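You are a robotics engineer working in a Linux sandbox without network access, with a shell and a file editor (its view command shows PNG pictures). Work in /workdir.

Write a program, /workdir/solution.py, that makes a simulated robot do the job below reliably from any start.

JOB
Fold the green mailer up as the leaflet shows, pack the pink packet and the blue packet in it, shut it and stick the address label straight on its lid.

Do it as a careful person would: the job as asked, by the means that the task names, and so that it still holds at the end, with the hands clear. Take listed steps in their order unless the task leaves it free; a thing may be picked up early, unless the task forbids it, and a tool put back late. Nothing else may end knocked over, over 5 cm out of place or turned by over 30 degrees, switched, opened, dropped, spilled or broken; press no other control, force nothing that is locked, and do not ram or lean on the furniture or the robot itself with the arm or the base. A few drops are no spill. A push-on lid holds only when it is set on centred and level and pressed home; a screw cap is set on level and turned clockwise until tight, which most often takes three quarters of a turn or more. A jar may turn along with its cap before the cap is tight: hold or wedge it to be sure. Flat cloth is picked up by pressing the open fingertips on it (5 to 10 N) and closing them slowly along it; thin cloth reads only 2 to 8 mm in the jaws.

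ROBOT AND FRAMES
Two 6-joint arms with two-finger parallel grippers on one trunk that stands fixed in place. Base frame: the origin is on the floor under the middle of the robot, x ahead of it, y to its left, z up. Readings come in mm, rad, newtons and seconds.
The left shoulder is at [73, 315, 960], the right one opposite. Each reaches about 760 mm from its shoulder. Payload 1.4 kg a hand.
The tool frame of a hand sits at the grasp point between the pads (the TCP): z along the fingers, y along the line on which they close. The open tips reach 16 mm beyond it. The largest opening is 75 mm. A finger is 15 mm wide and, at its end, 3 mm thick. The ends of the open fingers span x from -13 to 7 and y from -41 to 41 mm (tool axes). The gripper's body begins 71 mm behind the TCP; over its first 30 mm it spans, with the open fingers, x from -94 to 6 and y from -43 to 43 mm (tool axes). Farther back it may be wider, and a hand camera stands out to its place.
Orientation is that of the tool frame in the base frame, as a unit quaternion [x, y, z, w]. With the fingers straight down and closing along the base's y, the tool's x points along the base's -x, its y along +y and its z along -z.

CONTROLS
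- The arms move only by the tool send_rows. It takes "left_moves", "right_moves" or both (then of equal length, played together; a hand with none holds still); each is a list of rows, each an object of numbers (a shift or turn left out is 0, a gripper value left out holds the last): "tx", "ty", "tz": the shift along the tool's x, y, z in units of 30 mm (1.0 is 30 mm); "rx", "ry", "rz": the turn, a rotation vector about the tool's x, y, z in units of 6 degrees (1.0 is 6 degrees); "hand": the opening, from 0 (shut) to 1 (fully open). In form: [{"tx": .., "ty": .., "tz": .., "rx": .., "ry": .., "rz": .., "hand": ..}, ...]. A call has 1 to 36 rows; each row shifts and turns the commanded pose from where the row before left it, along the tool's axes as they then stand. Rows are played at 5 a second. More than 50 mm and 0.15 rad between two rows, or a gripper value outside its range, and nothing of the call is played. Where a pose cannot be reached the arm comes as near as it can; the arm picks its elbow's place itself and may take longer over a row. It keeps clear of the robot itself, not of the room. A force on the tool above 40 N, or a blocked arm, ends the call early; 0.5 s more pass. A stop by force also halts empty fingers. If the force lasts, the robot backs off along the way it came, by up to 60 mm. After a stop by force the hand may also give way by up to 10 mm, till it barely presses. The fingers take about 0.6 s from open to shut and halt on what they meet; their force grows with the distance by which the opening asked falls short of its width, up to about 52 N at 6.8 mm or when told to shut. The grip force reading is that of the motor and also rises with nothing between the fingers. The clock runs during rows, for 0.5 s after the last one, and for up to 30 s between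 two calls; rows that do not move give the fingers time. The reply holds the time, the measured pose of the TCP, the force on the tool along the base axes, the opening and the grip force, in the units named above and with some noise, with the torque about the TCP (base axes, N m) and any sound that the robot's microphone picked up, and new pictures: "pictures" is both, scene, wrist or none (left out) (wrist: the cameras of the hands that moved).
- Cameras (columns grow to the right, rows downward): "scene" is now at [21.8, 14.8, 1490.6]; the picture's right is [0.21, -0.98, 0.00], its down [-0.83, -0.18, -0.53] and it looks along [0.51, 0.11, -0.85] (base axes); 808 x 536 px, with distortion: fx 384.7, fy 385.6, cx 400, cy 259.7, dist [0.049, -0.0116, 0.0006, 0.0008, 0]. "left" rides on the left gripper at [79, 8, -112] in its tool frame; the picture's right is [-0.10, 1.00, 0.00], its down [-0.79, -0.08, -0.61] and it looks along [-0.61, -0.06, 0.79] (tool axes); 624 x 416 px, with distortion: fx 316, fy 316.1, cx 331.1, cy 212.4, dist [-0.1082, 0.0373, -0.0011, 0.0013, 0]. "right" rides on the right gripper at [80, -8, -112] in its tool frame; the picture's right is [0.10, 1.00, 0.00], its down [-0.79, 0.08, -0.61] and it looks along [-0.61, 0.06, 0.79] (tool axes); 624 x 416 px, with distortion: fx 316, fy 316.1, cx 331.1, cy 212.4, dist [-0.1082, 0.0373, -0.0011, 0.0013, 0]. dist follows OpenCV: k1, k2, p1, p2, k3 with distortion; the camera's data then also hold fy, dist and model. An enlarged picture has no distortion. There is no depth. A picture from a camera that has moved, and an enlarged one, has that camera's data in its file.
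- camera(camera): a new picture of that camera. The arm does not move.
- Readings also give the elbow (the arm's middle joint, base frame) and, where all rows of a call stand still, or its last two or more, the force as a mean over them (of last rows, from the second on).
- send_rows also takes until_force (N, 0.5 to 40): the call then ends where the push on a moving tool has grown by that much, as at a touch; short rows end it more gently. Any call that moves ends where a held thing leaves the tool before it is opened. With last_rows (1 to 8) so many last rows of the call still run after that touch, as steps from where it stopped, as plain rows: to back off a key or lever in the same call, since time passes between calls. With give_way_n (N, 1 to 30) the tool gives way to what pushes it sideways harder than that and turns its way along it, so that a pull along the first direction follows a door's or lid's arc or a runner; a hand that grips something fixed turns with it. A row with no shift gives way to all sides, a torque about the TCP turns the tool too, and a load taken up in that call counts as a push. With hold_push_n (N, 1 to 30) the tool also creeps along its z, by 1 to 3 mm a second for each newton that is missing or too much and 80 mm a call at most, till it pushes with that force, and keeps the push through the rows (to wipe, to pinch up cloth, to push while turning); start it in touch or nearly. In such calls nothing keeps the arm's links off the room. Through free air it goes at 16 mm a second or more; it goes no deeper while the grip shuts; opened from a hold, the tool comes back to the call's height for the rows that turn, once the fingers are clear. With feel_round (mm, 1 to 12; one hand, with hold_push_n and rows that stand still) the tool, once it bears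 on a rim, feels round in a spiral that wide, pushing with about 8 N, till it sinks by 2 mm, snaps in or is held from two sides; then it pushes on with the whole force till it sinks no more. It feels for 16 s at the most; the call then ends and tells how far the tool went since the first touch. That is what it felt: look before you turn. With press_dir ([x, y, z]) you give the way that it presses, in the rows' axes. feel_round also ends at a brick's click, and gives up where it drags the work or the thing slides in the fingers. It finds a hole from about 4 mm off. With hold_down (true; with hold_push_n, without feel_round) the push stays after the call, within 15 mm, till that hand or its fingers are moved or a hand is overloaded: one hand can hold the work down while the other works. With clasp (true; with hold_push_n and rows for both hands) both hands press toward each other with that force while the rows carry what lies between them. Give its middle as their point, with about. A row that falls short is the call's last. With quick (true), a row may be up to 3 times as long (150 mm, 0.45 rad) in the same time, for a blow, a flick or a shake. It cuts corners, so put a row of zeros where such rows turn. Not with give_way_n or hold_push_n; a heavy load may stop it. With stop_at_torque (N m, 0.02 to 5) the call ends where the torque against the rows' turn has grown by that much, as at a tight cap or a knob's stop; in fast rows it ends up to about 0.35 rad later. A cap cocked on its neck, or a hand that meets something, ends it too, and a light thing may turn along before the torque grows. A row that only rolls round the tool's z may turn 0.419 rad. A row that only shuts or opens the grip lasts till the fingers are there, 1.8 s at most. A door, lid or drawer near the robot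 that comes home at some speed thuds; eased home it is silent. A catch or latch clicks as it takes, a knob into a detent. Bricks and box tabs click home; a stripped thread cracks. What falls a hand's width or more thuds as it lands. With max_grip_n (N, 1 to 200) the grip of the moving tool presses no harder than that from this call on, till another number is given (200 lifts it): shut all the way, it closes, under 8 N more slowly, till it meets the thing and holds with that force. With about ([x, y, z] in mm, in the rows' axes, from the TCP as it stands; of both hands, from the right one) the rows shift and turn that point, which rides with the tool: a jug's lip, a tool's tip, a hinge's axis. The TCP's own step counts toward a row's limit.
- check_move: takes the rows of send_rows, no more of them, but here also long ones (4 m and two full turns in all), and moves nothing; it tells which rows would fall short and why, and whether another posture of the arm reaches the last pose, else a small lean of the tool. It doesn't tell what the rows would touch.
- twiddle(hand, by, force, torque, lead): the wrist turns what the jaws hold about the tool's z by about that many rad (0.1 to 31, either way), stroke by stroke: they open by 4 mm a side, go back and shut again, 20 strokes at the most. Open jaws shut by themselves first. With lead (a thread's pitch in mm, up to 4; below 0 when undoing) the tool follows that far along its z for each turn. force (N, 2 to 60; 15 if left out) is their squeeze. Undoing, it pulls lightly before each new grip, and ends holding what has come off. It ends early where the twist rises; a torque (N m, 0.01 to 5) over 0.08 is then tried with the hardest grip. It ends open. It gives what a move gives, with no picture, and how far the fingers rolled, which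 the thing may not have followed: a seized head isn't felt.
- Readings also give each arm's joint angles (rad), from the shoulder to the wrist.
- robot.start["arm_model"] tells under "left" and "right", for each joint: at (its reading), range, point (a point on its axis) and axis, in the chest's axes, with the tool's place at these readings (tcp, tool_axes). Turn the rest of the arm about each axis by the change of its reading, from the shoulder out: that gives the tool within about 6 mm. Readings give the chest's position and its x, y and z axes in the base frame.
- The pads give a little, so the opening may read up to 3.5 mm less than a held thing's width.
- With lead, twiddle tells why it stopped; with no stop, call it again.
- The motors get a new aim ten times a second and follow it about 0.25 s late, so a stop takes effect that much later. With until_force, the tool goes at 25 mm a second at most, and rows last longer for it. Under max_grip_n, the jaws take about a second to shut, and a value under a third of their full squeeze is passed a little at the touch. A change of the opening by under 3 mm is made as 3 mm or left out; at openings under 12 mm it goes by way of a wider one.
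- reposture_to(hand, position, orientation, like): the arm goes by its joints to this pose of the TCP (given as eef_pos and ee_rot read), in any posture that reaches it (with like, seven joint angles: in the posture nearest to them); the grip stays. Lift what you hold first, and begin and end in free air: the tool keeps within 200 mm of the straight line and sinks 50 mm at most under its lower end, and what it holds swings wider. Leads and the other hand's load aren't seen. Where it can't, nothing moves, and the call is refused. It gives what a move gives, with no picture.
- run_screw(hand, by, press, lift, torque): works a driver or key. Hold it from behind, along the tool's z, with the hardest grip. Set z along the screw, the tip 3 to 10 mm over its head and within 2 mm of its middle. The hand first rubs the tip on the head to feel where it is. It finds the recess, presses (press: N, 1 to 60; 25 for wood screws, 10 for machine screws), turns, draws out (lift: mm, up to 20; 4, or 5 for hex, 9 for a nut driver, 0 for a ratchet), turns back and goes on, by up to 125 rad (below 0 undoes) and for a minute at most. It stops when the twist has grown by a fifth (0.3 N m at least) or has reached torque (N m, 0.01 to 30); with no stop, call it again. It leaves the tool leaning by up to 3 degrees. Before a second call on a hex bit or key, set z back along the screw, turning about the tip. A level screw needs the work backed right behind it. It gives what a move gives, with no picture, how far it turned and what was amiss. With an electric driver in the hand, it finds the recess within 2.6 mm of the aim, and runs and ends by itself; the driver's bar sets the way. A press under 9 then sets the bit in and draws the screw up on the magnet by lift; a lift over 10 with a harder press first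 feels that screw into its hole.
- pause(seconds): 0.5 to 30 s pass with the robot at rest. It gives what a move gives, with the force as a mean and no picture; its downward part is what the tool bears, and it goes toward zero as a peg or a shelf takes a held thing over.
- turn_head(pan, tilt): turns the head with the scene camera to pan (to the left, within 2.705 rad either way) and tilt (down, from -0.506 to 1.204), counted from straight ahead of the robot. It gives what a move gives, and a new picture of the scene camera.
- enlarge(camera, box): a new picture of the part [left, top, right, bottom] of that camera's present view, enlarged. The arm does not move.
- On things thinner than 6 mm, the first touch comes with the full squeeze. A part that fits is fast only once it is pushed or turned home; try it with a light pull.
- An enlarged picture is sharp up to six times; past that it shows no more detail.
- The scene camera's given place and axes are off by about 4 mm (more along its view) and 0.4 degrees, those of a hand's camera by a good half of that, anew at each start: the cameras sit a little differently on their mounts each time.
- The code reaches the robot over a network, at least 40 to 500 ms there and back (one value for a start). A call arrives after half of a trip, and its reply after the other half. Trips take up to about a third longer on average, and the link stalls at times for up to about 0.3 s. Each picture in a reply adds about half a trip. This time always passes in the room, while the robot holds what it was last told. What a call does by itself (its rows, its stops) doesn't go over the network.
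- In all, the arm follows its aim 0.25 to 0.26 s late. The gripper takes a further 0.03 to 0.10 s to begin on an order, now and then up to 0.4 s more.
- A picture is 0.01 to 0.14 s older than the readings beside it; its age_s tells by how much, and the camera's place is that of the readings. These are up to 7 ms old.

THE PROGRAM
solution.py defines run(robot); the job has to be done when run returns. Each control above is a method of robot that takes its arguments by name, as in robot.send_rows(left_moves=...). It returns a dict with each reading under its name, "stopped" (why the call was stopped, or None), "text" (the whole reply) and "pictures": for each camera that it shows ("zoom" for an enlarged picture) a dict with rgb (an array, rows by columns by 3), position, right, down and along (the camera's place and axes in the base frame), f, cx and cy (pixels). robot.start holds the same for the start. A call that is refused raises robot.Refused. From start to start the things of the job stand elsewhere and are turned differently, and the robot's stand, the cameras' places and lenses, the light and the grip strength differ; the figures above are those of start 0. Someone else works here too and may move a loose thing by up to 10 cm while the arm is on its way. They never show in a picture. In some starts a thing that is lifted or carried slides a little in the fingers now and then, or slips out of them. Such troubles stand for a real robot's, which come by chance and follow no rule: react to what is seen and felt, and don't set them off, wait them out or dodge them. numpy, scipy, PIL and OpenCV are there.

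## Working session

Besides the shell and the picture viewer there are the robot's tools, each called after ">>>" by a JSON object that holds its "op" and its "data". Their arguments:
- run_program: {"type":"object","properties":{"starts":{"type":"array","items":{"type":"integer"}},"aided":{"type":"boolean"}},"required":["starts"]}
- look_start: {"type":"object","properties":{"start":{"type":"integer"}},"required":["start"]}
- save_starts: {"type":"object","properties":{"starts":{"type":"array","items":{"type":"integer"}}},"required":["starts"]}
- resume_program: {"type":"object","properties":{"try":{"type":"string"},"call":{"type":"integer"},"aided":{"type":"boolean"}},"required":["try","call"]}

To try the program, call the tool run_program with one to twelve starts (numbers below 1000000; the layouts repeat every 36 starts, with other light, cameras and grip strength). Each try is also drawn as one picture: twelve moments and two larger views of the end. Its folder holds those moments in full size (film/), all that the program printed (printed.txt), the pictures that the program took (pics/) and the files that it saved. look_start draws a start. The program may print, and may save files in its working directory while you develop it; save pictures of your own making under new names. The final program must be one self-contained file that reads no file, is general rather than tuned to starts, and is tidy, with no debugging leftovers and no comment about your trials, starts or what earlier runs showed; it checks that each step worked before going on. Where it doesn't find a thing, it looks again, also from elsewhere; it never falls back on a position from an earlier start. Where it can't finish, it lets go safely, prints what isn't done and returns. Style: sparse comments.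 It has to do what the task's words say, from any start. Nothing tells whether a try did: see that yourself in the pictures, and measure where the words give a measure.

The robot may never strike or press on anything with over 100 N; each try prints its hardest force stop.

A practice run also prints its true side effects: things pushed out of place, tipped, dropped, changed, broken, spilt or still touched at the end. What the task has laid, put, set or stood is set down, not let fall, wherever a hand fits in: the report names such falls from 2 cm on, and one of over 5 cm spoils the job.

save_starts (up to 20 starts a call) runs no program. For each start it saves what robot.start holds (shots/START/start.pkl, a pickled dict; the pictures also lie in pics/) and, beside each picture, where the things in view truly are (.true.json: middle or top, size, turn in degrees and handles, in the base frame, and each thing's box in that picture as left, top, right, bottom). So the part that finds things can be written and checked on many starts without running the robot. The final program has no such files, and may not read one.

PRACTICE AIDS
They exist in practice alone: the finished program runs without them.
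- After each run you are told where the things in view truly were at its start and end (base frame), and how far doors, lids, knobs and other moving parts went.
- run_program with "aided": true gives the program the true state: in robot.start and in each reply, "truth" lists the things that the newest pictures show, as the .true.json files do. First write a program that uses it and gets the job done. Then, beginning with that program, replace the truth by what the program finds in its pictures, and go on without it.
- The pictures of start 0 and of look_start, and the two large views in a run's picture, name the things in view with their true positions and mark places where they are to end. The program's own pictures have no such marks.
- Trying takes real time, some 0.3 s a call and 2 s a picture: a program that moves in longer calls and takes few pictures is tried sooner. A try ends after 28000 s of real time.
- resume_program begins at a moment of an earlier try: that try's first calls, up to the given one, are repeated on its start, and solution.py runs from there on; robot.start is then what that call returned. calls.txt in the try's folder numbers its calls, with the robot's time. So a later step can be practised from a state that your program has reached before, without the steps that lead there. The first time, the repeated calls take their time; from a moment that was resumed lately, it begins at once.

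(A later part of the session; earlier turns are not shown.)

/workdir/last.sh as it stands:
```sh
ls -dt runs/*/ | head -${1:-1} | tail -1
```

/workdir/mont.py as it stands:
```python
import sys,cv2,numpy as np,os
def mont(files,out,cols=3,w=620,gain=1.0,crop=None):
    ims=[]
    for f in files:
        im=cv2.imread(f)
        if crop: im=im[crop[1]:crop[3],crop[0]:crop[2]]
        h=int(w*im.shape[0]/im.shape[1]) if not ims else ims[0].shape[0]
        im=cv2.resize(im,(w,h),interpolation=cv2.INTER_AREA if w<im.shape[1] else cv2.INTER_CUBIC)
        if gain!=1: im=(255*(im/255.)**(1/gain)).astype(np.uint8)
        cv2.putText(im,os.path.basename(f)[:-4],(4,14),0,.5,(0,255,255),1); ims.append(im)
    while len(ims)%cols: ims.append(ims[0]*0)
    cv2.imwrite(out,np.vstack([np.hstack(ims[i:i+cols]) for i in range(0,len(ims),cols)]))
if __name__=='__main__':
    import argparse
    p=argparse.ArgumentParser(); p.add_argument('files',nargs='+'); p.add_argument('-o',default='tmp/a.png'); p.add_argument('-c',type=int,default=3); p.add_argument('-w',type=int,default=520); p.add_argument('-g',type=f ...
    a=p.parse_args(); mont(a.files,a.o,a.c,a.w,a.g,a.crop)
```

```bash
cd /workdir && cat src/fold.py src/dev2.py src/cal25.py src/g1.py; cat build.py dry.py rep.sh
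```

```text
def gripping(u, v, heading, camera=1):
    """Fingers flat on both faces of the unfolded blank, their tips at (u, v)."""
    return aimed([u, v, CARD / 2], [cos(heading), sin(heading), 0], [camera * sin(heading), -camera * cos(heading), 0])


def tipped(point, axis, degrees):
    return nudge(np.r_[NONE, math.radians(degrees) * unit(axis)], np.array(point, float))


def rested(place, angles):
    return shifted(place, UP * (TABLE + CARD / 2 - apply(place, card_points(tuple(angles.items())))[:, 2].min()))


PIN = [(20, -10, 45), (35, 15, 55), (0, -40, 30), (90, -20, 130)]


class Folder(Mover):
    def nudging(self, angles, panel, creases, along, depth, R, opening=0.0, finger=0, free=1):
        """A fingertip on a panel's outer face, `depth` in from its edge, holding the creases at these angles."""
        angles = {**self.angles, **angles}
        _, crease, away, _ = PANELS[panel]
        T = panel_pose(panel, angles)
        out, normal = T[:3, :2] @ away, T[:3, 2]
        edge = apply(T, [*(crease + np.multiply(away, panel_size(panel)[1]) + along * np.abs(away[::-1])), 0])
        flanks = np.concatenate([(FINGER[4:8] * [1, s, 1] - TIP) @ R.T for s in ([finger] if finger else [1, -1])])
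        ride = np.clip(np.arctan2(flanks @ normal, flanks @ out).max(), 0, 1.2) if R[:, 2] @ out < 0 else 0
        corner = 5.5 * abs(R[:, 0] @ normal) + (1.2 if finger else 2.5) * abs(R[:, 1] @ normal)
        tip = edge - depth * (math.cos(ride) * out + math.sin(ride) * normal) - corner * normal
        contact = edge if ride else tip
        lines = [crease_line(name, angles) for name in creases]
        levers = np.array([cross(axis, contact - point) for point, axis in lines])
        moments = [crease_moment(name, angles[name], self.angles[name]) for name in creases]
        force = np.linalg.solve(levers.T @ levers + 60 * np.eye(3), levers.T @ moments)
        at, turned = TIP + [0, finger * (opening / 2 + 1.2), 0], self.place[:3, :3]
        axes = np.array([normal, out, cross(normal, out)]) @ turned.T
        return Touch(self.place @ posed(R, tip, at), opening, turned @ force, at, (), axes, free, depth + 10)

    def pinch(self, arm):
        self.hold(arm, 1, 0)
        if not 1.0 < arm.opening < 5.0:
            raise Failed(f"the {arm.name} hand did not get hold of the card")

    def pinning(self, side, u, right, back, spin):
        pose = self.place @ posed(leaning(right, back, spin, side), [side * u, 0, CARD + 2])
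        return {self.hand(side): Touch(pose, force=-20 * UP, near=25)}

    def front_grip(self, place, angles, u, slant, side=1):
        pose = place @ panel_pose("front", {**self.angles, **angles}) @ gripping(side * u, -82, 90 + side * slant, side)
        return Touch(pose, at=apply(inverse(pose) @ place, [side * u, -59, 0]), on=("front", ("front ear", side)))

    def grasp(self, arm, touch, away, opening=40):
        self.approach(arm, backed(touch, NONE, opening=opening), away)
        self.pinch(arm)

    def raise_back(self, target):
        left, right = self.arms
        start, broken = self.place, 30.0

        def lifting(angle, u, slant, *pin):
            place, angles = start @ tipped([0, 59, CARD / 2], [-1, 0, 0], angle), {"back": angle, "front": self.angles["front"] - angle / 3}
            grip = self.front_grip(place, angles, u, slant)
            force = place[:3, 2] * (crease_moment("back", angle, 0) / 118 + 0.2)
            held = Touch(start @ posed(leaning(*pin, -1), [-45, 76, CARD + 2]), force=-14 * UP, near=25)
            return self.stage({right: grip._replace(force=force, axes=place[:3, [2, 1, 0]].T, free=1), left: held}, angles, place)

        def both(place, angles, u, slant, v, skew, loaded=False):
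            angles = {**self.angles, **angles}
            lid = place @ panel_pose("lid", angles) @ gripping(-60, v, -skew)
            crease = apply(inverse(lid) @ place, crease_line("lid", angles)[0] + [u, 0, 0])
            wall = (place @ panel_pose("back", angles))[:3, [2, 1, 0]].T
            bend, unbend = crease_moment("back", angles["back"], broken), crease_moment("lid", angles["lid"], 0)
            pushes = [(bend - unbend) / 63, min(-bend / 118 - 0.5, (bend - unbend) / 63 * cos(angles["back"]))]
            force = np.linalg.lstsq([wall[0], place[:3, 2]], pushes, rcond=None)[0] * loaded
            counter = -force * [1, 1, angles["back"] < 80] - loaded * UP * (angles["back"] >= 80)
            return self.stage({left: Touch(lid, 0, force, crease, ("lid", ("wing", -1)), wall, 1),
                               right: self.front_grip(place, angles, u, slant)._replace(force=counter, axes=place[:3, [1, 0, 2]].T, free=1)},
                              angles, place)

        def taking(tilt, roll, yaw, pull, sag, *grips):
            R = turn(UP, yaw) @ turn([0, 1, 0], roll) @ turn([-1, 0, 0], tilt + 0.8 * roll + broken)
            angles = {**self.angles, "front": self.angles["front"] - sag, "back": broken}
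            return both(rested(target @ posed(R, [0, -59 - pull, 0], [0, -59, 0]), angles), angles, *grips)

        def bending(angle, *grips):
            return both(target, {"back": angle, "lid": np.interp(angle, [95, 142], [0, -40])}, *grips, loaded=True)

        def lowering(share, take, *grips):
            angles = {**self.angles, "back": 80}
            angles = {name: angle + share * (angles[name] - angle) for name, angle in take.angles.items()}
            return both(rested(blend(take.place, target, share), angles), angles, *grips, loaded=True)

        def stages(*settings):
            take, grips = taking(*settings), settings[5:]
            wide = take.hands[left]._replace(opening=WIDEST)
            eased = both(target, {"back": 92, "lid": -22}, *grips)
            out = backed(eased.hands[left], -85 * eased.hands[left].pose[:3, 2], opening=WIDEST)
            return [take._replace(hands={**take.hands, left: t}) for t in (wide, backed(wide, -85 * take.place[:3, 0]))] + [
                lowering(0.35, take, *grips), lowering(0.7, take, *grips), bending(110, *grips), bending(142, *grips), eased._replace(hands={left: out})]

        settings = self.plan("raise the back wall", stages, [
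            (5, -5, 30), (15, 0, 35), (0, -40, 40), (0, -60, 100), (15, 0, 30), (10, -30, 50), (25, -10, 45), (180, 160, 205), (20, -10, 40)])
        grips = settings[5:]
        pin = self.plan("break the back crease", lambda *s: [lifting(a, *grips[:2], *s) for a in (0, 58)], [(40, 15, 60), (0, -30, 40), (60, -30, 130)])
        flat = lifting(0, *grips[:2], *pin).hands
        self.grasp(right, flat[right], -60 * flat[right].pose[:3, 2])
        self.press({left: flat[left]})
        self.guide([{right: lifting(a, *grips[:2], *pin).hands[right]} for a in (8, 18, 28, 38, 48, 58)], limit=3)
        self.snap("broken")
        self.glide(*[{right: backed(lifting(a, *grips[:2], *pin).hands[right], NONE)} for a in (48, 39, broken)])
        rests, eased, take = self.angles, lifting(broken, *grips[:2], *pin), taking(*settings)
        self.place, self.angles = eased.place, eased.angles
        self.leave(left, -90 * flat[left].pose[:3, 2])
        self.travel(left, self.resting(left))
        self.glide({right: take.hands[right]._replace(force=0.4 * UP)})
        self.settle(right, tries=1)
        self.place, self.angles = take.place, take.angles
        self.snap("lifted")
        self.grasp(left, take.hands[left], -85 * take.place[:3, 0], WIDEST)
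        self.place, self.angles = target, rests
        self.glide(*[lowering(share, take, *grips).hands for share in np.linspace(0.1, 1, 10)])
        self.snap("down")
        self.guide([bending(angle, *grips).hands for angle in (90, 104, 118, 130, 142)])
        self.snap("bent")
        self.robot.pause(seconds=20)
        self.angles.update({"back": 80, "lid": -22})
        rest = both(target, {"back": 92}, *grips).hands
        self.glide(rest, rows=8)
        self.leave(left, -85 * rest[left].pose[:3, 2], WIDEST)
        self.leave(right, -60 * rest[right].pose[:3, 2], 30)

    def fold_ear(self, wall, side, holder):
        arm, ear, way = self.hand(side), (wall + " ear", side), 1 if wall == "back" else -1

        def touch(angle, right, back, spin, swing):
            R = turn(UP, -side * way * swing * (1 - angle / 135)) @ leaning(right, back, spin, side)
            return self.nudging({ear: angle}, ear, [ear], way * 86, 17, R)

        def stages(*settings):
            first = touch(0, *settings)
            return [self.stage({arm: backed(first, 30 * first.axes[1] - 10 * first.axes[0]), **holder})] + [
                self.stage({arm: touch(a, *settings), **holder}, {ear: a}) for a in (0, 45, 90, 135)]

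        settings = self.plan("fold an ear", stages, [(45, 25, 72), (-10, -35, 35), (-40, -100, 130), (0, -30, 30)], [(50, 0, -80, 0), (65, 0, 20, 0)])
        first = touch(0, *settings)
        self.approach(arm, backed(first, -10 * first.axes[0]), 30 * first.axes[1])
        self.guide([{arm: touch(angle, *settings)} for angle in (15, 35, 55, 75, 92, 108, 122, 135)], limit=3)
        self.snap("ear", arm.name)
        self.angles[ear] = sprung_back(135)
        last = touch(50, *settings)
        self.glide(*[{arm: touch(angle, *settings)} for angle in (115, 95, 75)], {arm: backed(last, NONE)},
                   {arm: backed(last, -30 * last.pose[:3, 2])})

    def fold_ears(self, side):
        self.travel(self.hand(side), self.resting(self.hand(side)))
        holder = self.pinning(-side, *self.plan("hold the base", lambda *s: [self.stage(self.pinning(-side, *s))], PIN))
        self.press(holder)
        self.look()
        for wall in ("back", "front"):
            self.fold_ear(wall, side, holder)
        self.leave(self.hand(-side), 70 * UP)

    def rock(self, side):
        """Bend a side flap up by tipping the box onto it."""
        arm = self.hand(side)

        def rocked(angle, u, slant):
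            place = self.place @ tipped([side * 88.5, 0, CARD / 2], [0, side, 0], angle)
            grip = self.front_grip(place, {}, u, slant, side)
            edge = apply(inverse(grip.pose) @ self.place, [side * 135, -50, 0])
            return self.stage({arm: grip._replace(force=-UP * min(4.5, angle / 4), at=edge)}, {("outer", side): angle}, place)

        settings = self.plan("tip the box", lambda *s: [rocked(a, *s) for a in (0, 55)], [(0, -45, 45), (-10, -35, 25)])
        level = rocked(0, *settings).hands[arm]
        self.travel(self.hand(-side), self.resting(self.hand(-side)))
        self.grasp(arm, level, -60 * level.pose[:3, 2], 30)
        self.glide(*[rocked(angle, *settings).hands for angle in (11, 22, 33, 44, 55, 55)])
        self.snap("rocked")
        self.glide(*[{arm: backed(rocked(angle, *settings).hands[arm], NONE)} for angle in (44, 33, 22, 11, 0)])
        self.angles["outer", side] = sprung_back(55)
        self.leave(arm, -60 * level.pose[:3, 2], 30)

    def roll_side(self, side):
        arm = self.hand(side)
        outer, top, inner = (("outer", side), ("top", side), ("inner", side))
        self.travel(arm, self.resting(arm))
        course = [(self.angles[outer], 0, 55, 0), (40, 2, 55, 0), (55, 3, 55, 0), (70, 4, 55, 0), (82, 5, 55, 10), (90, 9, 52, 30), (90, 22, 45, 55),
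                  (90, 35, 36, 70), (90, 47, 28, 70), (90, 58, 20, 64), (90, 68, 12, 54), (90, 77, 4, 44)]

        def rolled(wall, fold, lean, opening, v, back, *pin):
            angles = {outer: wall, top: fold, inner: fold}
            touch = self.nudging(angles, inner, [outer, top, inner], v, 24, leaning(lean, back, 0, side), opening, side,
                                 1 if fold < 15 else 2)
            return self.stage({arm: touch, **self.pinning(-side, *pin)}, angles)

        settings = self.plan("roll a side wall", lambda *s: [rolled(*course[i], *s) for i in (0, 5, 8, 11)], [(-5, -25, 10), (-20, -45, -5)] + PIN)
        self.press(self.pinning(-side, *settings[2:]))
        self.look()
        steps = [{arm: rolled(*state, *settings).hands[arm]} for state in course]
        first = steps[0][arm]
        self.approach(arm, backed(first, -8 * first.axes[0]), 45 * side * self.place[:3, 0])
        self.snap("under", arm.name)
        self.guide(steps[1:])
        self.snap("rolled", arm.name)
        v, back = settings[:2]
        squeeze = Touch(self.place @ posed(leaning(0, back, 0, side), [side * 85.2, v, 28]))
        self.glide({arm: squeeze}, rows=6)
        self.angles.update({outer: 90, top: 90, inner: 90, ("front ear", side): 90, ("back ear", side): 90})
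        self.snap("squeezed", arm.name)
        self.leave(arm, 60 * UP, 25)
        self.leave(self.hand(-side), 70 * UP)
import pickle, base64, sys, io, zlib, time
np.set_printoptions(precision=1, suppress=True, linewidth=170)
LOG=None; DRY=False; T0=time.time(); NSNAP=[0]
def log(*a):
    global LOG
    LOG = LOG or open('log.txt', 'w'); print(*a, file=LOG, flush=True)
NAMES={'front wall':'front','back wall':'back','lid':'lid','tuck flap':'tuck'}
for _w,_s in(('right',1),('left',-1)):
    for _a,_b in(('front ear',)*2,('back ear',)*2,('lid wing','wing'),('outer wall','outer'),('wall top','top'),('inner wall','inner')): NAMES[f'{_w} {_a}']=(_b,_s)
def short(k): return k if isinstance(k,str) else 'LR'[k[1]>0]+''.join(w[0] for w in k[0].split())
def true_angles(r): return {NAMES[t['name'][13:]]:t['now'] for t in r.get('truth',[]) if 'now' in t and t['name'][13:] in NAMES}
def told(r):
    o=[f"{t['name'][:5]} {[round(c) for c in t['centre']]} {t['yaw']:.0f} tilt {t.get('tilt')}" for t in r.get('truth',[]) if t['name']=='green mailer']
    return ' '.join(o+['%s=%.0f'%(short(k),v) for k,v in sorted(true_angles(r).items(),key=lambda kv:short(kv[0])) if abs(v)>1.5])
def snap(b,tag,cam='scene'):
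    if cam=='scene':
        c=b.cam; p=apply(b.place,[0,20,50])-c['position']; x,y=[c[k]+c['f']*(p@c[d])/(p@c['along']) for k,d in(('cx','right'),('cy','down'))]
        r=b.robot.enlarge(camera=cam,box=[int(x-150),int(y-110),int(x+150),int(y+90)]); cam='zoom'
    else: r=b.robot.camera(camera=cam)
    cv2.imwrite(f's{NSNAP[0]:03d}_{tag}.png',r['pictures'][cam]['rgb'][:,:,::-1]); NSNAP[0]+=1
    log('*',tag,'t',b.reply.get('t'),told(r),'open',[a.opening for a in b.arms]); return r
def true_look(b):
    r=snap(b,'look')
    for t in r['truth']:
        if t['name']=='green mailer': b.place=frame(rot_z(math.radians(t['yaw'])),[*t['centre'][:2],740])
    b.angles.update(true_angles(r))
def trace(b,arm,t,miss,extra): log('   ',arm.name[0],'miss',miss,'F',t.axes@t.force,'extra',extra[:t.free],'read',-t.axes@arm.force)
def worst(make,settings,room):
    w={}
    for i,st in enumerate(make(*settings)):
        for k,v in margins(st,room).items():
            if v<12 and v<w.get(k,(99,))[0]: w[k]=(round(v),i)
    return w
def plan(b,what,make,ranges,others=()):
    t=time.time(); s,least=choose(make,b.room,ranges,others); log('plan',what,s,worst(make,s,b.room),'%.1fs'%(time.time()-t)); b.planned(what,make(*s))
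    if least<-4 and not DRY: raise Failed('plan')
    return s
Mover.snap=snap; Mover.trace=trace; Mover.plan=plan; Mover.planned=lambda *a:None
if not hasattr(Folder,'look'): Mover.look=true_look
_take=Body.take
def take(self,reply):
    odd=[l for l in reply['text'].split('\n') if not l.startswith(('t:','left_','right_','chest','head pan','taken')) and not('joints allow' in l and '[0.0, 0.0]' not in l and '[0.0, -0.0]' not in l) and 'times;' not in l]
    if odd: log('!!',reply.get('t'),' | '.join(odd)[:300])
    return _take(self,reply)
Body.take=take
class Counted:
    def __init__(self,robot,n=0): self._r,self._n=robot,n; self.start,self.Refused=robot.start,robot.Refused
    def __getattr__(self,name):
        f=getattr(self._r,name)
        def call(**k):
            self._n+=1; return f(**k)
        return call
class _P(pickle.Pickler):
    def persistent_id(self,o):
        if isinstance(o,Counted): return 'robot'
        if isinstance(o,type) and globals().get(o.__name__) is o and o.__module__==Body.__module__: return o.__name__
def checkpoint(b,name):
    f=io.BytesIO(); keep=b.reply; b.reply={k:v for k,v in keep.items() if k!='pictures'}; _P(f).dump(b); b.reply=keep
    pickle.dump((b.robot._n,zlib.compress(f.getvalue())),open(f'ck_{name}.pkl','wb')); log('== ck',name,'call',b.robot._n,'t',b.reply.get('t'),'real %.0f'%(time.time()-T0))
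def restore(robot):
    n,blob=pickle.loads(base64.b64decode(RESUME[1])); robot=Counted(robot,n)
    class U(pickle.Unpickler):
        def persistent_load(self,k): return robot if k=='robot' else globals()[k]
    return U(io.BytesIO(zlib.decompress(blob))).load()
def staged(robot,make,stages,fix=lambda b:None):
    names=list(stages)
    if RESUME: b=restore(robot); i=names.index(RESUME[2] or RESUME[0])
    else: b=make(Counted(robot)); i=0
    fix(b)
    for k,n in enumerate(names[i:]):
        if k: checkpoint(b,n)
        if n==UNTIL: return
        try: stages[n](b)
        except Failed as e:
            if DRY: raise
            log('FAILED',e); b.snap('failed'); break
    checkpoint(b,'end')
CAL={'left': [-0.0030519117538515255, 0.014566806192380774, -0.014395081122608953, -0.022264363153214076, -0.02933013940898483, -0.04249159485486987, -9.096757509497378, 2.0735108330327656, -1.7815188397179256, 0.0002206331142043561, -0.02010833000585454, 0.0030519217756951535, 0.2843578676149401, 0.4639066899944779, -3.305407114654704, 0.0010975998970572402, -0.0018436439030415663, -0.00014001750438530589], 'right': [0.006648172660228581, 0.009301360592267363, 0.006024101854230538, 0.06667583466278017, 0.03619329803889994, 0.059854713366353694, 15.35101330516578, -2.5566063359937505, -4.1487242719653, -0.0004237798329101193, -0.023703883759124956, 0.006648072223902304, 0.7186472847456206, -0.18232342214369843, -2.5764494758312604, -0.0019208113423070914, -0.0060560884004466475, 0.00044552063915297624]}
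def preset(b):
    for a in b.arms:
        p=np.array(CAL[a.name]); a.offset=p[:6]; a.base=nudge(p[6:12],a.shoulder); a.mount=nudge(p[12:18],[79,0,-112])
CAM25={'position': [22.4, -3.2, 1489.7], 'right': [-0.0467, -0.9989, 0.0], 'down': [-0.8555, 0.04, -0.5163], 'along': [0.5158, -0.0241, -0.8564], 'f': 373.3, 'cx': 400.0, 'cy': 259.7}
def fix(b):
    b.__class__=globals().get('Job',Folder)
    if hasattr(b,'things'): return
    b.place=b.B; b.angles={**dict.fromkeys(PANELS,0.),'front':82}
    box=lambda x,y,yaw,a,c,h:apply(frame(rot_z(math.radians(yaw)),[x,y,740]),block((-a/2,a/2),(-c/2,c/2),(0,h)))
    b.things={'pink':box(367,291,-114,82,50,18),'blue':box(596,221,99,82,50,18),'feeder':box(570,-359,-86,120,150,75),'leaflet':np.array([[x+d*100,y,740+d*300] for x in(725,800) for y in(60,560) for d in(0,1)],float)}
    b.furnish(); b.cam={k:np.array(v) for k,v in CAM25.items()}
STAGES={'back':lambda b:(b.leave(b.left,10*UP),b.travel(b.left,b.resting(b.left)),b.look(),b.raise_back(frame(rot_z(math.radians(-85)),[375,0,740])),b.look()),
'earsL':lambda b:b.fold_ears(-1),
'earsR':lambda b:b.fold_ears(1),
'rockR':lambda b:(b.look(),b.rock(1)),
'sideR':lambda b:b.roll_side(1),
'rockL':lambda b:(b.look(),b.rock(-1)),
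'sideL':lambda b:(b.roll_side(-1),b.look())}
def run(robot): staged(robot,None,STAGES,fix)
"""build.py part... [@RUN:checkpoint[:stage]] [-until]"""
import sys,glob,base64,pickle
parts=[a for a in sys.argv[1:] if a[0] not in '@-']; res=[a for a in sys.argv[1:] if a[0]=='@']; until=[a[1:] for a in sys.argv[1:] if a[0]=='-']
s='\n\n'.join(open(f'src/{n}.py').read() for n in parts)
if 'dev' in parts or 'dev2' in parts:
    r=None
    if res:
        run,ck,*st=res[0][1:].split(':'); run,_,start=run.partition('.'); d=glob.glob(f'runs/{int(run):03d}_start{start or "*"}')[0]; raw=open(f'{d}/ck_{ck}.pkl','rb').read()
        r=(ck,base64.b64encode(raw).decode(),st[0] if st else None); print('resume',d,'call',pickle.loads(raw)[0])
    s+=f'\nRESUME={r!r}\nUNTIL={until[0] if until else None!r}\n'
open('solution.py','w').write(s)
"""dry.py [words]: runs solution.py on a kinematic stand-in; prints plans and tight spots; draws the planned stages whose title has one of the words."""
import sys,pickle,numpy as np,cv2,os
from scipy.spatial import ConvexHull
G={'__name__':'sol'}; exec(compile(open('/workdir/solution.py').read(),'/workdir/solution.py','exec'),G); globals().update({k:v for k,v in G.items() if k!='__name__'})
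SHOTS=[]
def draw(b,st,tag):
    polys=[]
    for n,T in folded(st.angles).items():
        o=np.array(PANELS[n][3],float); polys.append((apply(st.place@T,np.c_[o,np.full(len(o),1.5)]),(70,170,70)))
    sol=[(apply(t.pose,V),(200,140,90) if a.side>0 else (90,140,220)) for a,t in st.hands.items() for V in hand_shape(t.opening).solids]+[(V,(170,170,170)) for k,V in b.things.items() if k!='leaflet']
    for V,col in sol:
        h=ConvexHull(V)
        for s,e in zip(h.simplices,h.equations): polys.append((V[s],tuple(float(c*(.65+.35*e[:3]@[-.4,.3,.85])) for c in col)))
    ims=[]; u=unit(st.place[:3,0]*[1,1,0]); v=np.cross(UP,u)
    for right,up in((u,v),(u,UP),(v,UP)):
        near=np.cross(right,up); im=np.full((250,310,3),245,np.uint8); c=st.place[:3,3]+30*v+[0,0,110]
        for V,col in sorted(polys,key=lambda p:(p[0]@near).mean()):
            p=np.c_[155+(V-c)@right*.6,150-(V-c)@up*.6].round().astype(np.int32); cv2.fillPoly(im,[p],col)
            if len(V)>3: cv2.polylines(im,[p],True,(0,70,0),1)
        ims.append(im)
    cv2.putText(ims[0],tag,(4,16),0,.5,(0,0,0)); SHOTS.append(np.vstack(ims))
def planned(b,what,stages):
    if any(w in what for w in sys.argv[1:]):
        for st in stages: draw(b,st,what)
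ROWS=[0]
def play(self,paths,grips=None,leads=None,**o):
    st=self.parted(paths,grips or{},leads or{}); n=len(next(iter(st.values()))); ROWS[0]+=n*.2+.8
    for a in paths:
        for r in self.rows(a,st[a]):
            d=30*np.linalg.norm([r['tx'],r['ty'],r['tz']]); t=np.radians(6)*np.linalg.norm([r['rx'],r['ry'],r['rz']])
            if d>49 or t>.147: print('ROW TOO LONG',d,t)
        a.q=a.aim+FLEX*a.lead/(1/STIFFNESS+FLEX); a.opening=max(a.grip*75,2.2)
    return True
class Fake:
    start=pickle.load(open('/workdir/shots/25/start.pkl','rb')); Refused=Exception
    def __getattr__(s,n): return lambda **k:s.start
Body.play=play; Body.settle=lambda *a,**k:None; Mover.planned=planned
Mover.snap=Mover.trace=Mover.look=lambda *a,**k:None
G['log']=print; G['checkpoint']=lambda b,n:print('==',n,'%.0f s'%ROWS[0]); G['DRY']=True
os.chdir('/workdir/tmp')
try: G['run'](Fake())
finally:
    if SHOTS: cv2.imwrite('/workdir/tmp/a.png',np.hstack(SHOTS[:6]))
# rep.sh [first pic] [n pics]: log of the last run + montage
d=$(sh last.sh); cut -c1-${W:-170} $d/log.txt | grep -v "^$SKIP_NONE\$" | grep -v "${SKIP:-^\$}" | head -${N:-120}; python3 mont.py $(ls $d/s0*.png | tail -n +$((${1:-0}+1)) | head -${2:-12}) -c 4 -w 440
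```

```bash
cd /workdir && sed -i 's|self.angles\["front"\] - angle / 3}|self.angles["front"] - 0.62 * angle}|' src/fold.py && python3 build.py core blank shape plan mover fold dev2 cal25 g1 @40:raise_base:back && time python3 dry.py break raise
```

```text
resume runs/040_start25 call 77
plan raise the back wall [ -2.6  31.8   9.5  73.1  23.4   9.2  29.4 184.1  13.9] {'left card': (10, 0), 'left joints': (6, 6)} 4.7s
plan break the back crease [39.5 14.9 59.3] {'card room': (11, 0)} 0.1s
== earsL 57 s
plan hold the base [20. 35.  0. 90.] {} 0.0s
plan fold an ear [ 42.4 -18.8 -40.  -18.7] {'left fingers': (10, 1)} 0.2s
plan fold an ear [ 39.3  -2.1 -53.4  -9.9] {} 0.4s
== earsR 102 s
plan hold the base [20. 35.  0. 90.] {} 0.0s
plan fold an ear [ 43.1 -18.3 -38.6 -19.1] {'right fingers': (10, 1)} 0.2s
plan fold an ear [ 45. -10. -40.   0.] {'right fingers': (11, 4)} 0.1s
== rockR 149 s
plan tip the box [ 5.1 -8.1] {} 0.0s
== sideR 172 s
plan roll a side wall [ -4.8 -19.8  21.3  36.4   0.7  88.9] {'right fingers': (8, 3), 'hands': (10, 3)} 0.3s
== rockL 207 s
plan tip the box [ 19.8 -10.9] {} 0.0s
== sideL 224 s
plan roll a side wall [-19.5 -15.4   2.4  43.   -2.5  89.7] {'right card': (10, 0), 'hands': (4, 3), 'left fingers': (10, 3)} 1.5s
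== end 261 s
real	0m10.523s
user	0m9.328s
sys	0m1.352s
```

>>> {"op": "resume_program", "data": {"try": "runs/040_start25", "call": 77, "aided": true}}

```text
start 25: the program ran to its end; ended at 379 s after 165 calls; force stops 0; side effects: order box is still touched; order box right roll is still touched; order box right inner is still touched; picture: runs/046_start25/film.png
truly, at the start (base frame, mm): green mailer middle [390.0, -9.0, 742.0], turned -90.0 degrees; pink packet middle [367.0, 291.0, 749.0], turned -114.0 degrees; green mailer inside top [394.0, -9.0, 743.0], turned -90.0 degrees; blue packet middle [596.0, 221.0, 749.0], turned 99.0 degrees; address label middle [543.0, -362.0, 815.0], turned -86.0 degrees; green mailer right front ear middle [301.0, -120.0, 742.0], turned to -0.0 degrees (shut 90.0, open 0.0); green mailer right outer wall middle [390.0, -129.0, 742.0], turned to 0.0 degrees (shut 90.0, open 0.0); green mailer right wall top middle [390.0, -163.0, 742.0], turned to -0.0 degrees (shut 90.0, open 0.0); green mailer right inner wall middle [390.0, -198.0, 742.0], turned to -0.0 degrees (shut 90.0, open 0.0); green mailer front wall middle [300.0, -9.0, 742.0], turned to -0.0 degrees (shut 90.0, open 0.0); green mailer left front ear middle [301.0, 102.0, 742.0], turned to 0.0 degrees (shut 90.0, open 0.0); green mailer right back ear middle [479.0, -120.0, 742.0], turned to -0.0 degrees (shut 90.0, open 0.0); green mailer left wall top middle [390.0, 146.0, 742.0], turned to -0.0 degrees (shut 90.0, open 0.0); green mailer left outer wall middle [390.0, 111.0, 742.0], turned to 0.0 degrees (shut 90.0, open 0.0); green mailer left inner wall middle [390.0, 181.0, 742.0], turned to -0.0 degrees (shut 90.0, open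 0.0); green mailer back wall middle [481.0, -8.0, 742.0], turned to -0.1 degrees (shut 90.0, open 0.0)
truly, at the end (base frame, mm): green mailer middle [374.0, -2.0, 741.0], turned -85.0 degrees; pink packet middle [367.0, 291.0, 749.0], turned -114.0 degrees; green mailer inside top [378.0, -2.0, 743.0], turned -85.0 degrees; blue packet middle [595.0, 224.0, 749.0], turned 97.0 degrees; address label middle [543.0, -362.0, 815.0], turned -86.0 degrees; green mailer right wall top middle [381.0, -80.0, 807.0], turned to 3.7 degrees (shut 90.0, open 0.0); green mailer right outer wall middle [381.0, -86.0, 773.0], turned to 98.6 degrees (shut 90.0, open 0.0); green mailer right front ear middle [332.0, -81.0, 779.0], turned to 113.8 degrees (shut 90.0, open 0.0); green mailer right inner wall middle [380.0, -72.0, 841.0], turned to 1.2 degrees (shut 90.0, open 0.0); green mailer left front ear middle [318.0, 87.0, 779.0], turned to 68.9 degrees (shut 90.0, open 0.0); green mailer left back ear middle [415.0, 97.0, 779.0], turned to 67.5 degrees (shut 90.0, open 0.0); green mailer right back ear middle [430.0, -74.0, 780.0], turned to 109.0 degrees (shut 90.0, open 0.0); green mailer front wall middle [303.0, -9.0, 770.0], turned to 67.7 degrees (shut 90.0, open 0.0); green mailer back wall middle [446.0, 4.0, 770.0], turned to 63.9 degrees (shut 90.0, open 0.0); green mailer left outer wall middle [363.0, 117.0, 742.0], turned to 0.3 degrees (shut 90.0, open 0.0); green mailer left wall top middle [360.0, 152.0, 742.0], turned to 0.1 degrees (shut 90.0, open 0.0)
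truly, parts that move: green mailer right front ear turns from 90 (shut) to 0 (open) degrees: -0 at the start, -1.4 to 136 on the way, 113.8 at the end; green mailer right outer wall turns from 90 (shut) to 0 (open) degrees: 0 at the start, -0.1 to 98.6 on the way, 98.6 at the end; green mailer right wall top turns from 90 (shut) to 0 (open) degrees: -0 at the start, -0 to 7 on the way, 3.7 at the end; green mailer right inner wall turns from 90 (shut) to 0 (open) degrees: -0 at the start, -0 to 6.2 on the way, 1.2 at the end; green mailer front wall turns from 90 (shut) to 0 (open) degrees: -0 at the start, -0 to 87 on the way, 67.7 at the end; green mailer left front ear turns from 90 (shut) to 0 (open) degrees: 0 at the start, -1 to 130.9 on the way, 68.9 at the end; green mailer right back ear turns from 90 (shut) to 0 (open) degrees: -0 at the start, -1 to 133.1 on the way, 109 at the end; green mailer left wall top turns from 90 (shut) to 0 (open) degrees: -0 at the start, -0 to 0.2 on the way, 0.1 at the end
```

```bash
cd /workdir && N=200 sh rep.sh 0 20
```

```text
* look t 134.3 green [416, -2, 741] -77 tilt 0 front=82 open [0.0, 26.3]
plan raise the back wall [ -5.   30.5  11.   63.2  21.2   4.   31.1 183.9  14. ] {'left card': (10, 0), 'left joints': (6, 6)} 4.3s
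plan break the back crease [38.2  9.6 62.5] {'card room': (11, 0), 'left card': (10, 1)} 0.1s
    r miss [ 3.2  0.6 -0.5] F [ 1.9  0.  -0. ] extra [0.5] read [ 1.9  0.1 -1. ]
    r miss [-0.2  0.8 -1.7] F [2.7 0.  0. ] extra [0.5] read [ 4.   3.2 -1.3]
    r miss [-4.1  0.2 -2.3] F [ 2.7 -0.  -0. ] extra [-0.] read [ 3.2  2.6 -1.4]
    r miss [-3.7  0.8 -1.3] F [ 2.7 -0.  -0. ] extra [-0.6] read [ 3.9  2.4 -2.1]
    r miss [-0.4  0.3 -1.2] F [ 2.7 -0.  -0. ] extra [-0.6] read [ 4.2  2.5 -0.9]
    r miss [ 1.1  0.4 -1.9] F [2.7 0.  0. ] extra [-0.5] read [ 7.   2.9 -1.4]
    r miss [-1.6 -0.5 -1.6] F [2.7 0.  0. ] extra [-0.7] read [ 3.4 -0.8  0.2]
* broken t 158.7 green [444, 5, 793] -76 tilt 59 Lo=2 back=59 front=44 open [0.0, 2.2]
* lifted t 169.3 green [288, 23, 893] -74 tilt 54 back=25 front=63 open [0.0, 2.2]
* down t 181.3 green [376, 2, 742] -85 tilt 0 back=86 front=82 lid=-7 open [2.2, 2.2]
    l miss [-7.   2.9 -0.3] F [ 4.7 -3.   0. ] extra [-0.7] read [ 6.  -0.3  0.3]
    r miss [-3.5 -3.3  2.5] F [ 4.7 -0.  -1. ] extra [-0.4] read [ 3.7 -0.3 -3.7]
    l miss [-5.9  3.9  0.5] F [ 4.7 -3.   0. ] extra [-1.3] read [ 2.3 -6.1  2.4]
    r miss [-3.1 -2.2  2.3] F [ 4.7 -0.  -1. ] extra [-0.8] read [ 4.   1.5 -2.1]
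    l miss [-4.5  3.3 -0.3] F [ 4.7 -3.   0. ] extra [-1.8] read [ 2.7 -6.6  0.8]
    r miss [-3.  -2.   2.2] F [ 4.7 -0.  -1. ] extra [-1.2] read [ 3.3  1.  -2.5]
    l miss [-5.3  3.1 -0.7] F [ 7.5 -1.3  0. ] extra [-2.3] read [ 6.8 -0.5 -0.9]
    r miss [-3.1 -3.2  2.5] F [ 7. -0. -1.] extra [-1.5] read [ 5.1 -0.1 -2.1]
    l miss [-4.5  3.2 -0.7] F [ 7.5 -1.3  0. ] extra [-2.7] read [ 4.3 -2.2  1.1]
    r miss [-3.1 -2.5  2.4] F [ 7. -0. -1.] extra [-1.9] read [ 5.9 -0.4 -4.9]
    l miss [-3.4  3.  -1. ] F [ 7.5 -1.3  0. ] extra [-3.1] read [ 4.3 -0.2 -1. ]
    r miss [-3.2 -2.4  2.3] F [ 7. -0. -1.] extra [-2.3] read [ 6.3  1.2 -4.1]
    l miss [ 1.3  2.8 -1.2] F [ 9. -0.  0.] extra [-2.9] read [ 4.9 -0.7  1.3]
    r miss [-3.3 -2.8  2.5] F [ 8. -0. -1.] extra [-2.7] read [ 6.   0.1 -3.7]
    l miss [ 4.8  3.6 -0.9] F [9. 0. 0.] extra [-2.5] read [7.5 0.8 1.7]
    r miss [-3.4 -2.4  2.1] F [ 6.9 -0.  -1. ] extra [-3.1] read [ 4.6  1.6 -5.9]
    l miss [ 2.1  3.  -1.3] F [9. 0. 0.] extra [-2.3] read [ 7.  -2.3  1.2]
    r miss [-3. -2.  2.] F [ 6.9 -0.  -1. ] extra [-3.5] read [ 5.5  0.4 -4.1]
    l miss [ 4.1  3.7 -0.6] F [9. 0. 0.] extra [-1.8] read [ 9.1 -0.7  0.3]
    r miss [-3.3 -0.6  1.5] F [ 5.6 -0.  -1. ] extra [-3.9] read [ 2.6 -0.6 -2.9]
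    l miss [ 2.   2.7 -0.9] F [9. 0. 0.] extra [-1.6] read [ 9.7 -2.8  0.7]
    r miss [-3.4 -0.5  1.4] F [ 5.6 -0.  -1. ] extra [-4.3] read [ 2.9 -1.5 -2.8]
    l miss [ 0.8  2.4 -1.1] F [9. 0. 0.] extra [-1.6] read [ 8.4 -0.6  0.5]
    r miss [-2.8 -0.6  1.5] F [ 5.6 -0.  -1. ] extra [-4.6] read [ 1.9 -1.7 -1.4]
    l miss [ 1.   2.6 -1. ] F [9. 0. 0.] extra [-1.4] read [ 6.3  0.1 -0.2]
    r miss [-2.7 -0.2  1.4] F [ 5.6 -0.  -1. ] extra [-4.9] read [ 1.8  0.6 -1.6]
!! 194.7 the right forearm leant on something, up to 4 N
    l miss [-1.6  1.4 -0.4] F [9. 0. 0.] extra [-1.6] read [ 7.6  1.  -1.1]
    r miss [-1.8  0.1  1.3] F [ 5.6 -0.  -1. ] extra [-5.] read [ 1.4 -2.2 -2.7]
* bent t 194.7 green [376, 2, 741] -84 tilt 0 Lbe=-7 back=140 front=82 lid=-37 tuck=-8 open [2.2, 2.2]
* look t 222.7 green [374, 1, 741] -85 tilt 0 back=78 front=82 lid=-20 open [75.0, 30.2]
== ck earsL call 128 t 222.7 real 249
plan hold the base [20. 35.  0. 90.] {} 0.0s
* look t 233.1 green [374, 1, 741] -85 tilt 0 back=78 front=82 lid=-20 open [0.0, 0.0]
plan fold an ear [ 41.2 -17.3 -41.6 -25.2] {} 0.4s
    l miss [-7.5 -1.5 -4.1] F [ 1.8  0.1 -0. ] extra [-1.2] read [ 3.7  0.5 -0.9]
    l miss [-4.8 -1.6 -6.5] F [ 1.8  0.1 -0. ] extra [-1.9] read [ 0.   1.1 -0.4]
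    l miss [-2.7 -2.2 -7.3] F [ 1.8  0.1 -0. ] extra [-2.3] read [-1.6 -0.6  0.4]
    l miss [ 8.4 -2.  -7.8] F [1.8 0.1 0. ] extra [-1.] read [ 3.5  1.5 -2.2]
    l miss [ 5.1 -2.8 -8.3] F [1.8 0.1 0. ] extra [-0.2] read [ 3.9  0.5 -1.1]
    l miss [ 0.8 -3.6 -7.9] F [1.8 0.1 0. ] extra [-0.] read [ 3.5  0.4 -1.6]
    l miss [-1.4 -5.  -6.9] F [ 1.8  0.1 -0. ] extra [-0.3] read [ 3.   1.2 -1.5]
    l miss [ -4.3 -10.6  -5. ] F [2.5 0.4 0. ] extra [-1.3] read [ 0.7 -0.8  0.8]
    l miss [-2.7 -9.9 -6.8] F [2.5 0.4 0. ] extra [-1.9] read [ 0.7  0.7 -0.8]
    l miss [ 1.6 -7.3 -8. ] F [ 2.6  0.4 -0. ] extra [-1.5] read [ 1.2  1.6 -0.1]
    l miss [ 1.1 -5.3 -6.7] F [2.6 0.3 0. ] extra [-1.2] read [0.8 1.1 0.4]
    l miss [-1.  -3.9 -2.6] F [ 2.6  0.3 -0. ] extra [-1.4] read [1.3 0.2 0.9]
    l miss [-0.2 -2.1 -2.4] F [2.6 0.2 0. ] extra [-1.5] read [ 2.4 -0.2  0.6]
* ear t 252.4 green [373, 1, 741] -85 tilt 0 Lbe=132 back=67 front=82 open [0.0, 0.0]
plan fold an ear [ 40.6  -3.3 -52.6 -12. ] {'left fingers': (12, 1)} 0.3s
    l miss [-6.9  0.3 -1.8] F [ 1.8  0.1 -0. ] extra [-0.9] read [ 1.9 -0.1 -0.7]
    l miss [-6.4 -0.1 -3.1] F [ 1.8  0.1 -0. ] extra [-1.8] read [-0.1 -0.6  1.3]
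    l miss [-0.9  0.3 -3.4] F [ 1.8  0.1 -0. ] extra [-1.9] read [-0.9  0.8  2. ]
    l miss [ 7.1  2.3 -0.8] F [ 1.8  0.1 -0. ] extra [-0.9] read [ 2.2  1.1 -0.3]
    l miss [1.  1.4 0.4] F [ 1.8  0.1 -0. ] extra [-0.7] read [ 0.5 -1.1 -0.4]
    l miss [-1.   0.3  0.6] F [2.6 0.4 0. ] extra [-0.9] read [ 2.5  1.1 -0.2]
    l miss [-1.7 -3.4 -1. ] F [2.6 0.4 0. ] extra [-1.3] read [2.5 1.9 0.2]
    l miss [-1.1 -7.1 -2.5] F [ 2.5  0.4 -0. ] extra [-1.6] read [ 1.2  1.7 -1. ]
    l miss [ 0.1 -8.  -4.1] F [ 2.5  0.4 -0. ] extra [-1.5] read [ 1.   0.3 -1.7]
    l miss [ 0.1 -6.4 -3.2] F [2.5 0.4 0. ] extra [-1.5] read [ 0.9  0.7 -0.5]
    l miss [ 2.  -7.1 -2.8] F [2.5 0.5 0. ] extra [-1.1] read [ 0.2  1.3 -1.3]
    l miss [ 0.2 -8.2 -3.4] F [2.5 0.5 0. ] extra [-1.1] read [ 1.3 -1.   0.2]
* ear t 273.5 green [373, 1, 741] -85 tilt 0 Lbe=68 Lfe=131 back=67 front=74 open [0.0, 0.0]
== ck earsR call 173 t 278.2 real 346
plan hold the base [20. 35.  0. 90.] {} 0.0s
* look t 292.5 green [374, 2, 741] -85 tilt 0 Lbe=68 Lfe=69 back=67 front=74 lid=-20 open [0.0, 0.0]
plan fold an ear [ 37.8 -12.1 -47.8 -21.9] {'right fingers': (12, 2)} 0.3s
    r miss [-8.3 -1.7  5.3] F [1.8 0.1 0. ] extra [-1.3] read [-0.6 -1.3  1.2]
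    r miss [-1.8 -1.4  4.7] F [1.8 0.1 0. ] extra [-1.6] read [ 2.4 -0.5  0.1]
    r miss [ 3.5 -1.7  7.9] F [1.8 0.1 0. ] extra [-1.1] read [4.1 1.9 0.4]
    r miss [5.3 1.7 5.3] F [1.8 0.1 0. ] extra [-0.2] read [3.9 3.  0.4]
    r miss [2.9 2.5 3.4] F [1.8 0.1 0. ] extra [0.3] read [-1.7 -2.9 -0.5]
    r miss [-1.2  2.5  2.4] F [ 2.5  0.5 -0. ] extra [0.1] read [ 1.2 -0.3  0. ]
    r miss [-2.9 -1.7  1.6] F [ 2.6  0.4 -0. ] extra [-0.7] read [1.3 1.  0.3]
    r miss [-1.1 -3.5  0.5] F [ 2.6  0.3 -0. ] extra [-1.] read [1.1 4.1 0.8]
    r miss [-0.6 -3.8 -0.7] F [ 2.6  0.3 -0. ] extra [-1.1] read [-0.3  2.8  0. ]
    r miss [ 0.2 -2.5 -2.5] F [2.6 0.2 0. ] extra [-1.1] read [ 0.5  2.4 -0.5]
* ear t 309.9 green [374, 2, 741] -85 tilt 0 Lbe=68 Lfe=69 Rbe=133 back=63 front=74 lid=-20 open [0.0, 0.0]
plan fold an ear [ 48.9 -10.8 -27.2   1.7] {} 0.2s
    r miss [-5.8 -1.9  0.5] F [1.8 0.1 0. ] extra [-0.9] read [1.7 1.1 1.1]
    r miss [-4.9 -2.7  0.5] F [1.8 0.1 0. ] extra [-1.7] read [1.8 0.9 1.9]
    r miss [-0.4 -2.3  0.9] F [1.8 0.1 0. ] extra [-1.8] read [ 0.2 -0.5  1.3]
    r miss [ 3.9 -2.6 -0.3] F [1.8 0.1 0. ] extra [-1.] read [1.5 0.2 1. ]
    r miss [-1.7 -6.9 -0.2] F [ 2.6  0.3 -0. ] extra [-1.4] read [2.2 0.3 1.3]
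    r miss [ 1.6 -8.1 -0.5] F [ 2.6  0.3 -0. ] extra [-1.] read [1.7 1.1 2.3]
    r miss [ 1.8 -8.4  0.2] F [ 2.6  0.4 -0. ] extra [-0.4] read [0.7 2.1 2.6]
    r miss [ 0.1 -4.5  1.5] F [ 2.6  0.4 -0. ] extra [-0.4] read [ 1.9  0.1 -0.1]
    r miss [-1.7 -2.2  3.5] F [2.5 0.4 0. ] extra [-0.8] read [ 1.5 -1.5 -2.5]
    r miss [-1.9  0.1  4. ] F [ 2.5  0.4 -0. ] extra [-1.1] read [ 1.4 -0.2 -0.9]
* ear t 327.5 green [374, 2, 741] -85 tilt 0 Lbe=68 Lfe=69 Rbe=68 Rfe=136 back=63 front=70 open [0.0, 0.0]
== ck rockR call 213 t 332.0 real 421
* look t 332.0 green [374, 1, 741] -85 tilt 0 Lbe=68 Lfe=69 Rbe=68 Rfe=70 back=63 front=70 lid=-20 open [0.0, 0.0]
plan tip the box [4.4 1.8] {} 0.1s
* rocked t 349.2 green [375, -37, 813] -84 tilt 54 Lbe=68 Lfe=69 Rbe=70 Rfe=73 Ro=54 back=63 front=70 open [0.0, 2.2]
== ck sideR call 223 t 354.3 real 447
plan roll a side wall [ -4.5 -16.   22.6  38.    2.3  89.8] {'right fingers': (8, 3)} 0.3s
* look t 364.5 green [374, -2, 741] -85 tilt 0 Lbe=68 Lfe=69 Rbe=68 Rfe=69 Ro=23 back=64 front=69 lid=-20 open [0.0, 0.0]
* under t 369.5 green [374, -2, 741] -85 tilt 0 Lbe=68 Lfe=69 Rbe=68 Rfe=69 Ro=23 back=64 front=69 open [0.0, 0.0]
    r miss [-0.2 -3.4 -2.5] F [0.7 1.5 0. ] extra [-0.] read [ 2.7 -0.6 -0.4]
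    r miss [ -3.5 -13.3  -8.3] F [ 1.   3.7 -0. ] extra [-0.7] read [ 2.7  0.4 -1. ]
    r miss [-0.4 -9.2 -6.5] F [ 1.6  1.2 -0. ] extra [-0.8] read [ 0.8  1.1 -0.5]
    r miss [  0.9 -10.2  -6.5] F [ 1.7  1.1 -0. ] extra [-0.6] read [ 1.6  0.8 -1.6]
    r miss [ 3.7  9.9 -0.6] F [ 2.9 -3.2 -0. ] extra [0.7] read [ 2.2 -1.7 -0.2]
    r miss [-4.3 35.3  9.4] F [ 5.1 -4.7 -0. ] extra [0.1 5. ] read [ 5.4 -0.7  0.3]
    r miss [-4.7 32.6  8.5] F [ 5.1 -4.7 -0. ] extra [-0.6  5. ] read [-0.6  6.2 -3.3]
    r miss [-5.3 32.7  8.7] F [ 5.1 -4.7 -0. ] extra [-1.5  5. ] read [ 0.6  4.7 -1.9]
FAILED the card does not follow the hand
* failed t 378.8 green [374, -2, 741] -85 tilt 0 Lbe=68 Lfe=69 Rbe=109 Rfe=114 Ro=99 Rt=4 back=64 front=68 open [0.0, 54.9]
== ck end call 242 t 378.8 real 481
```

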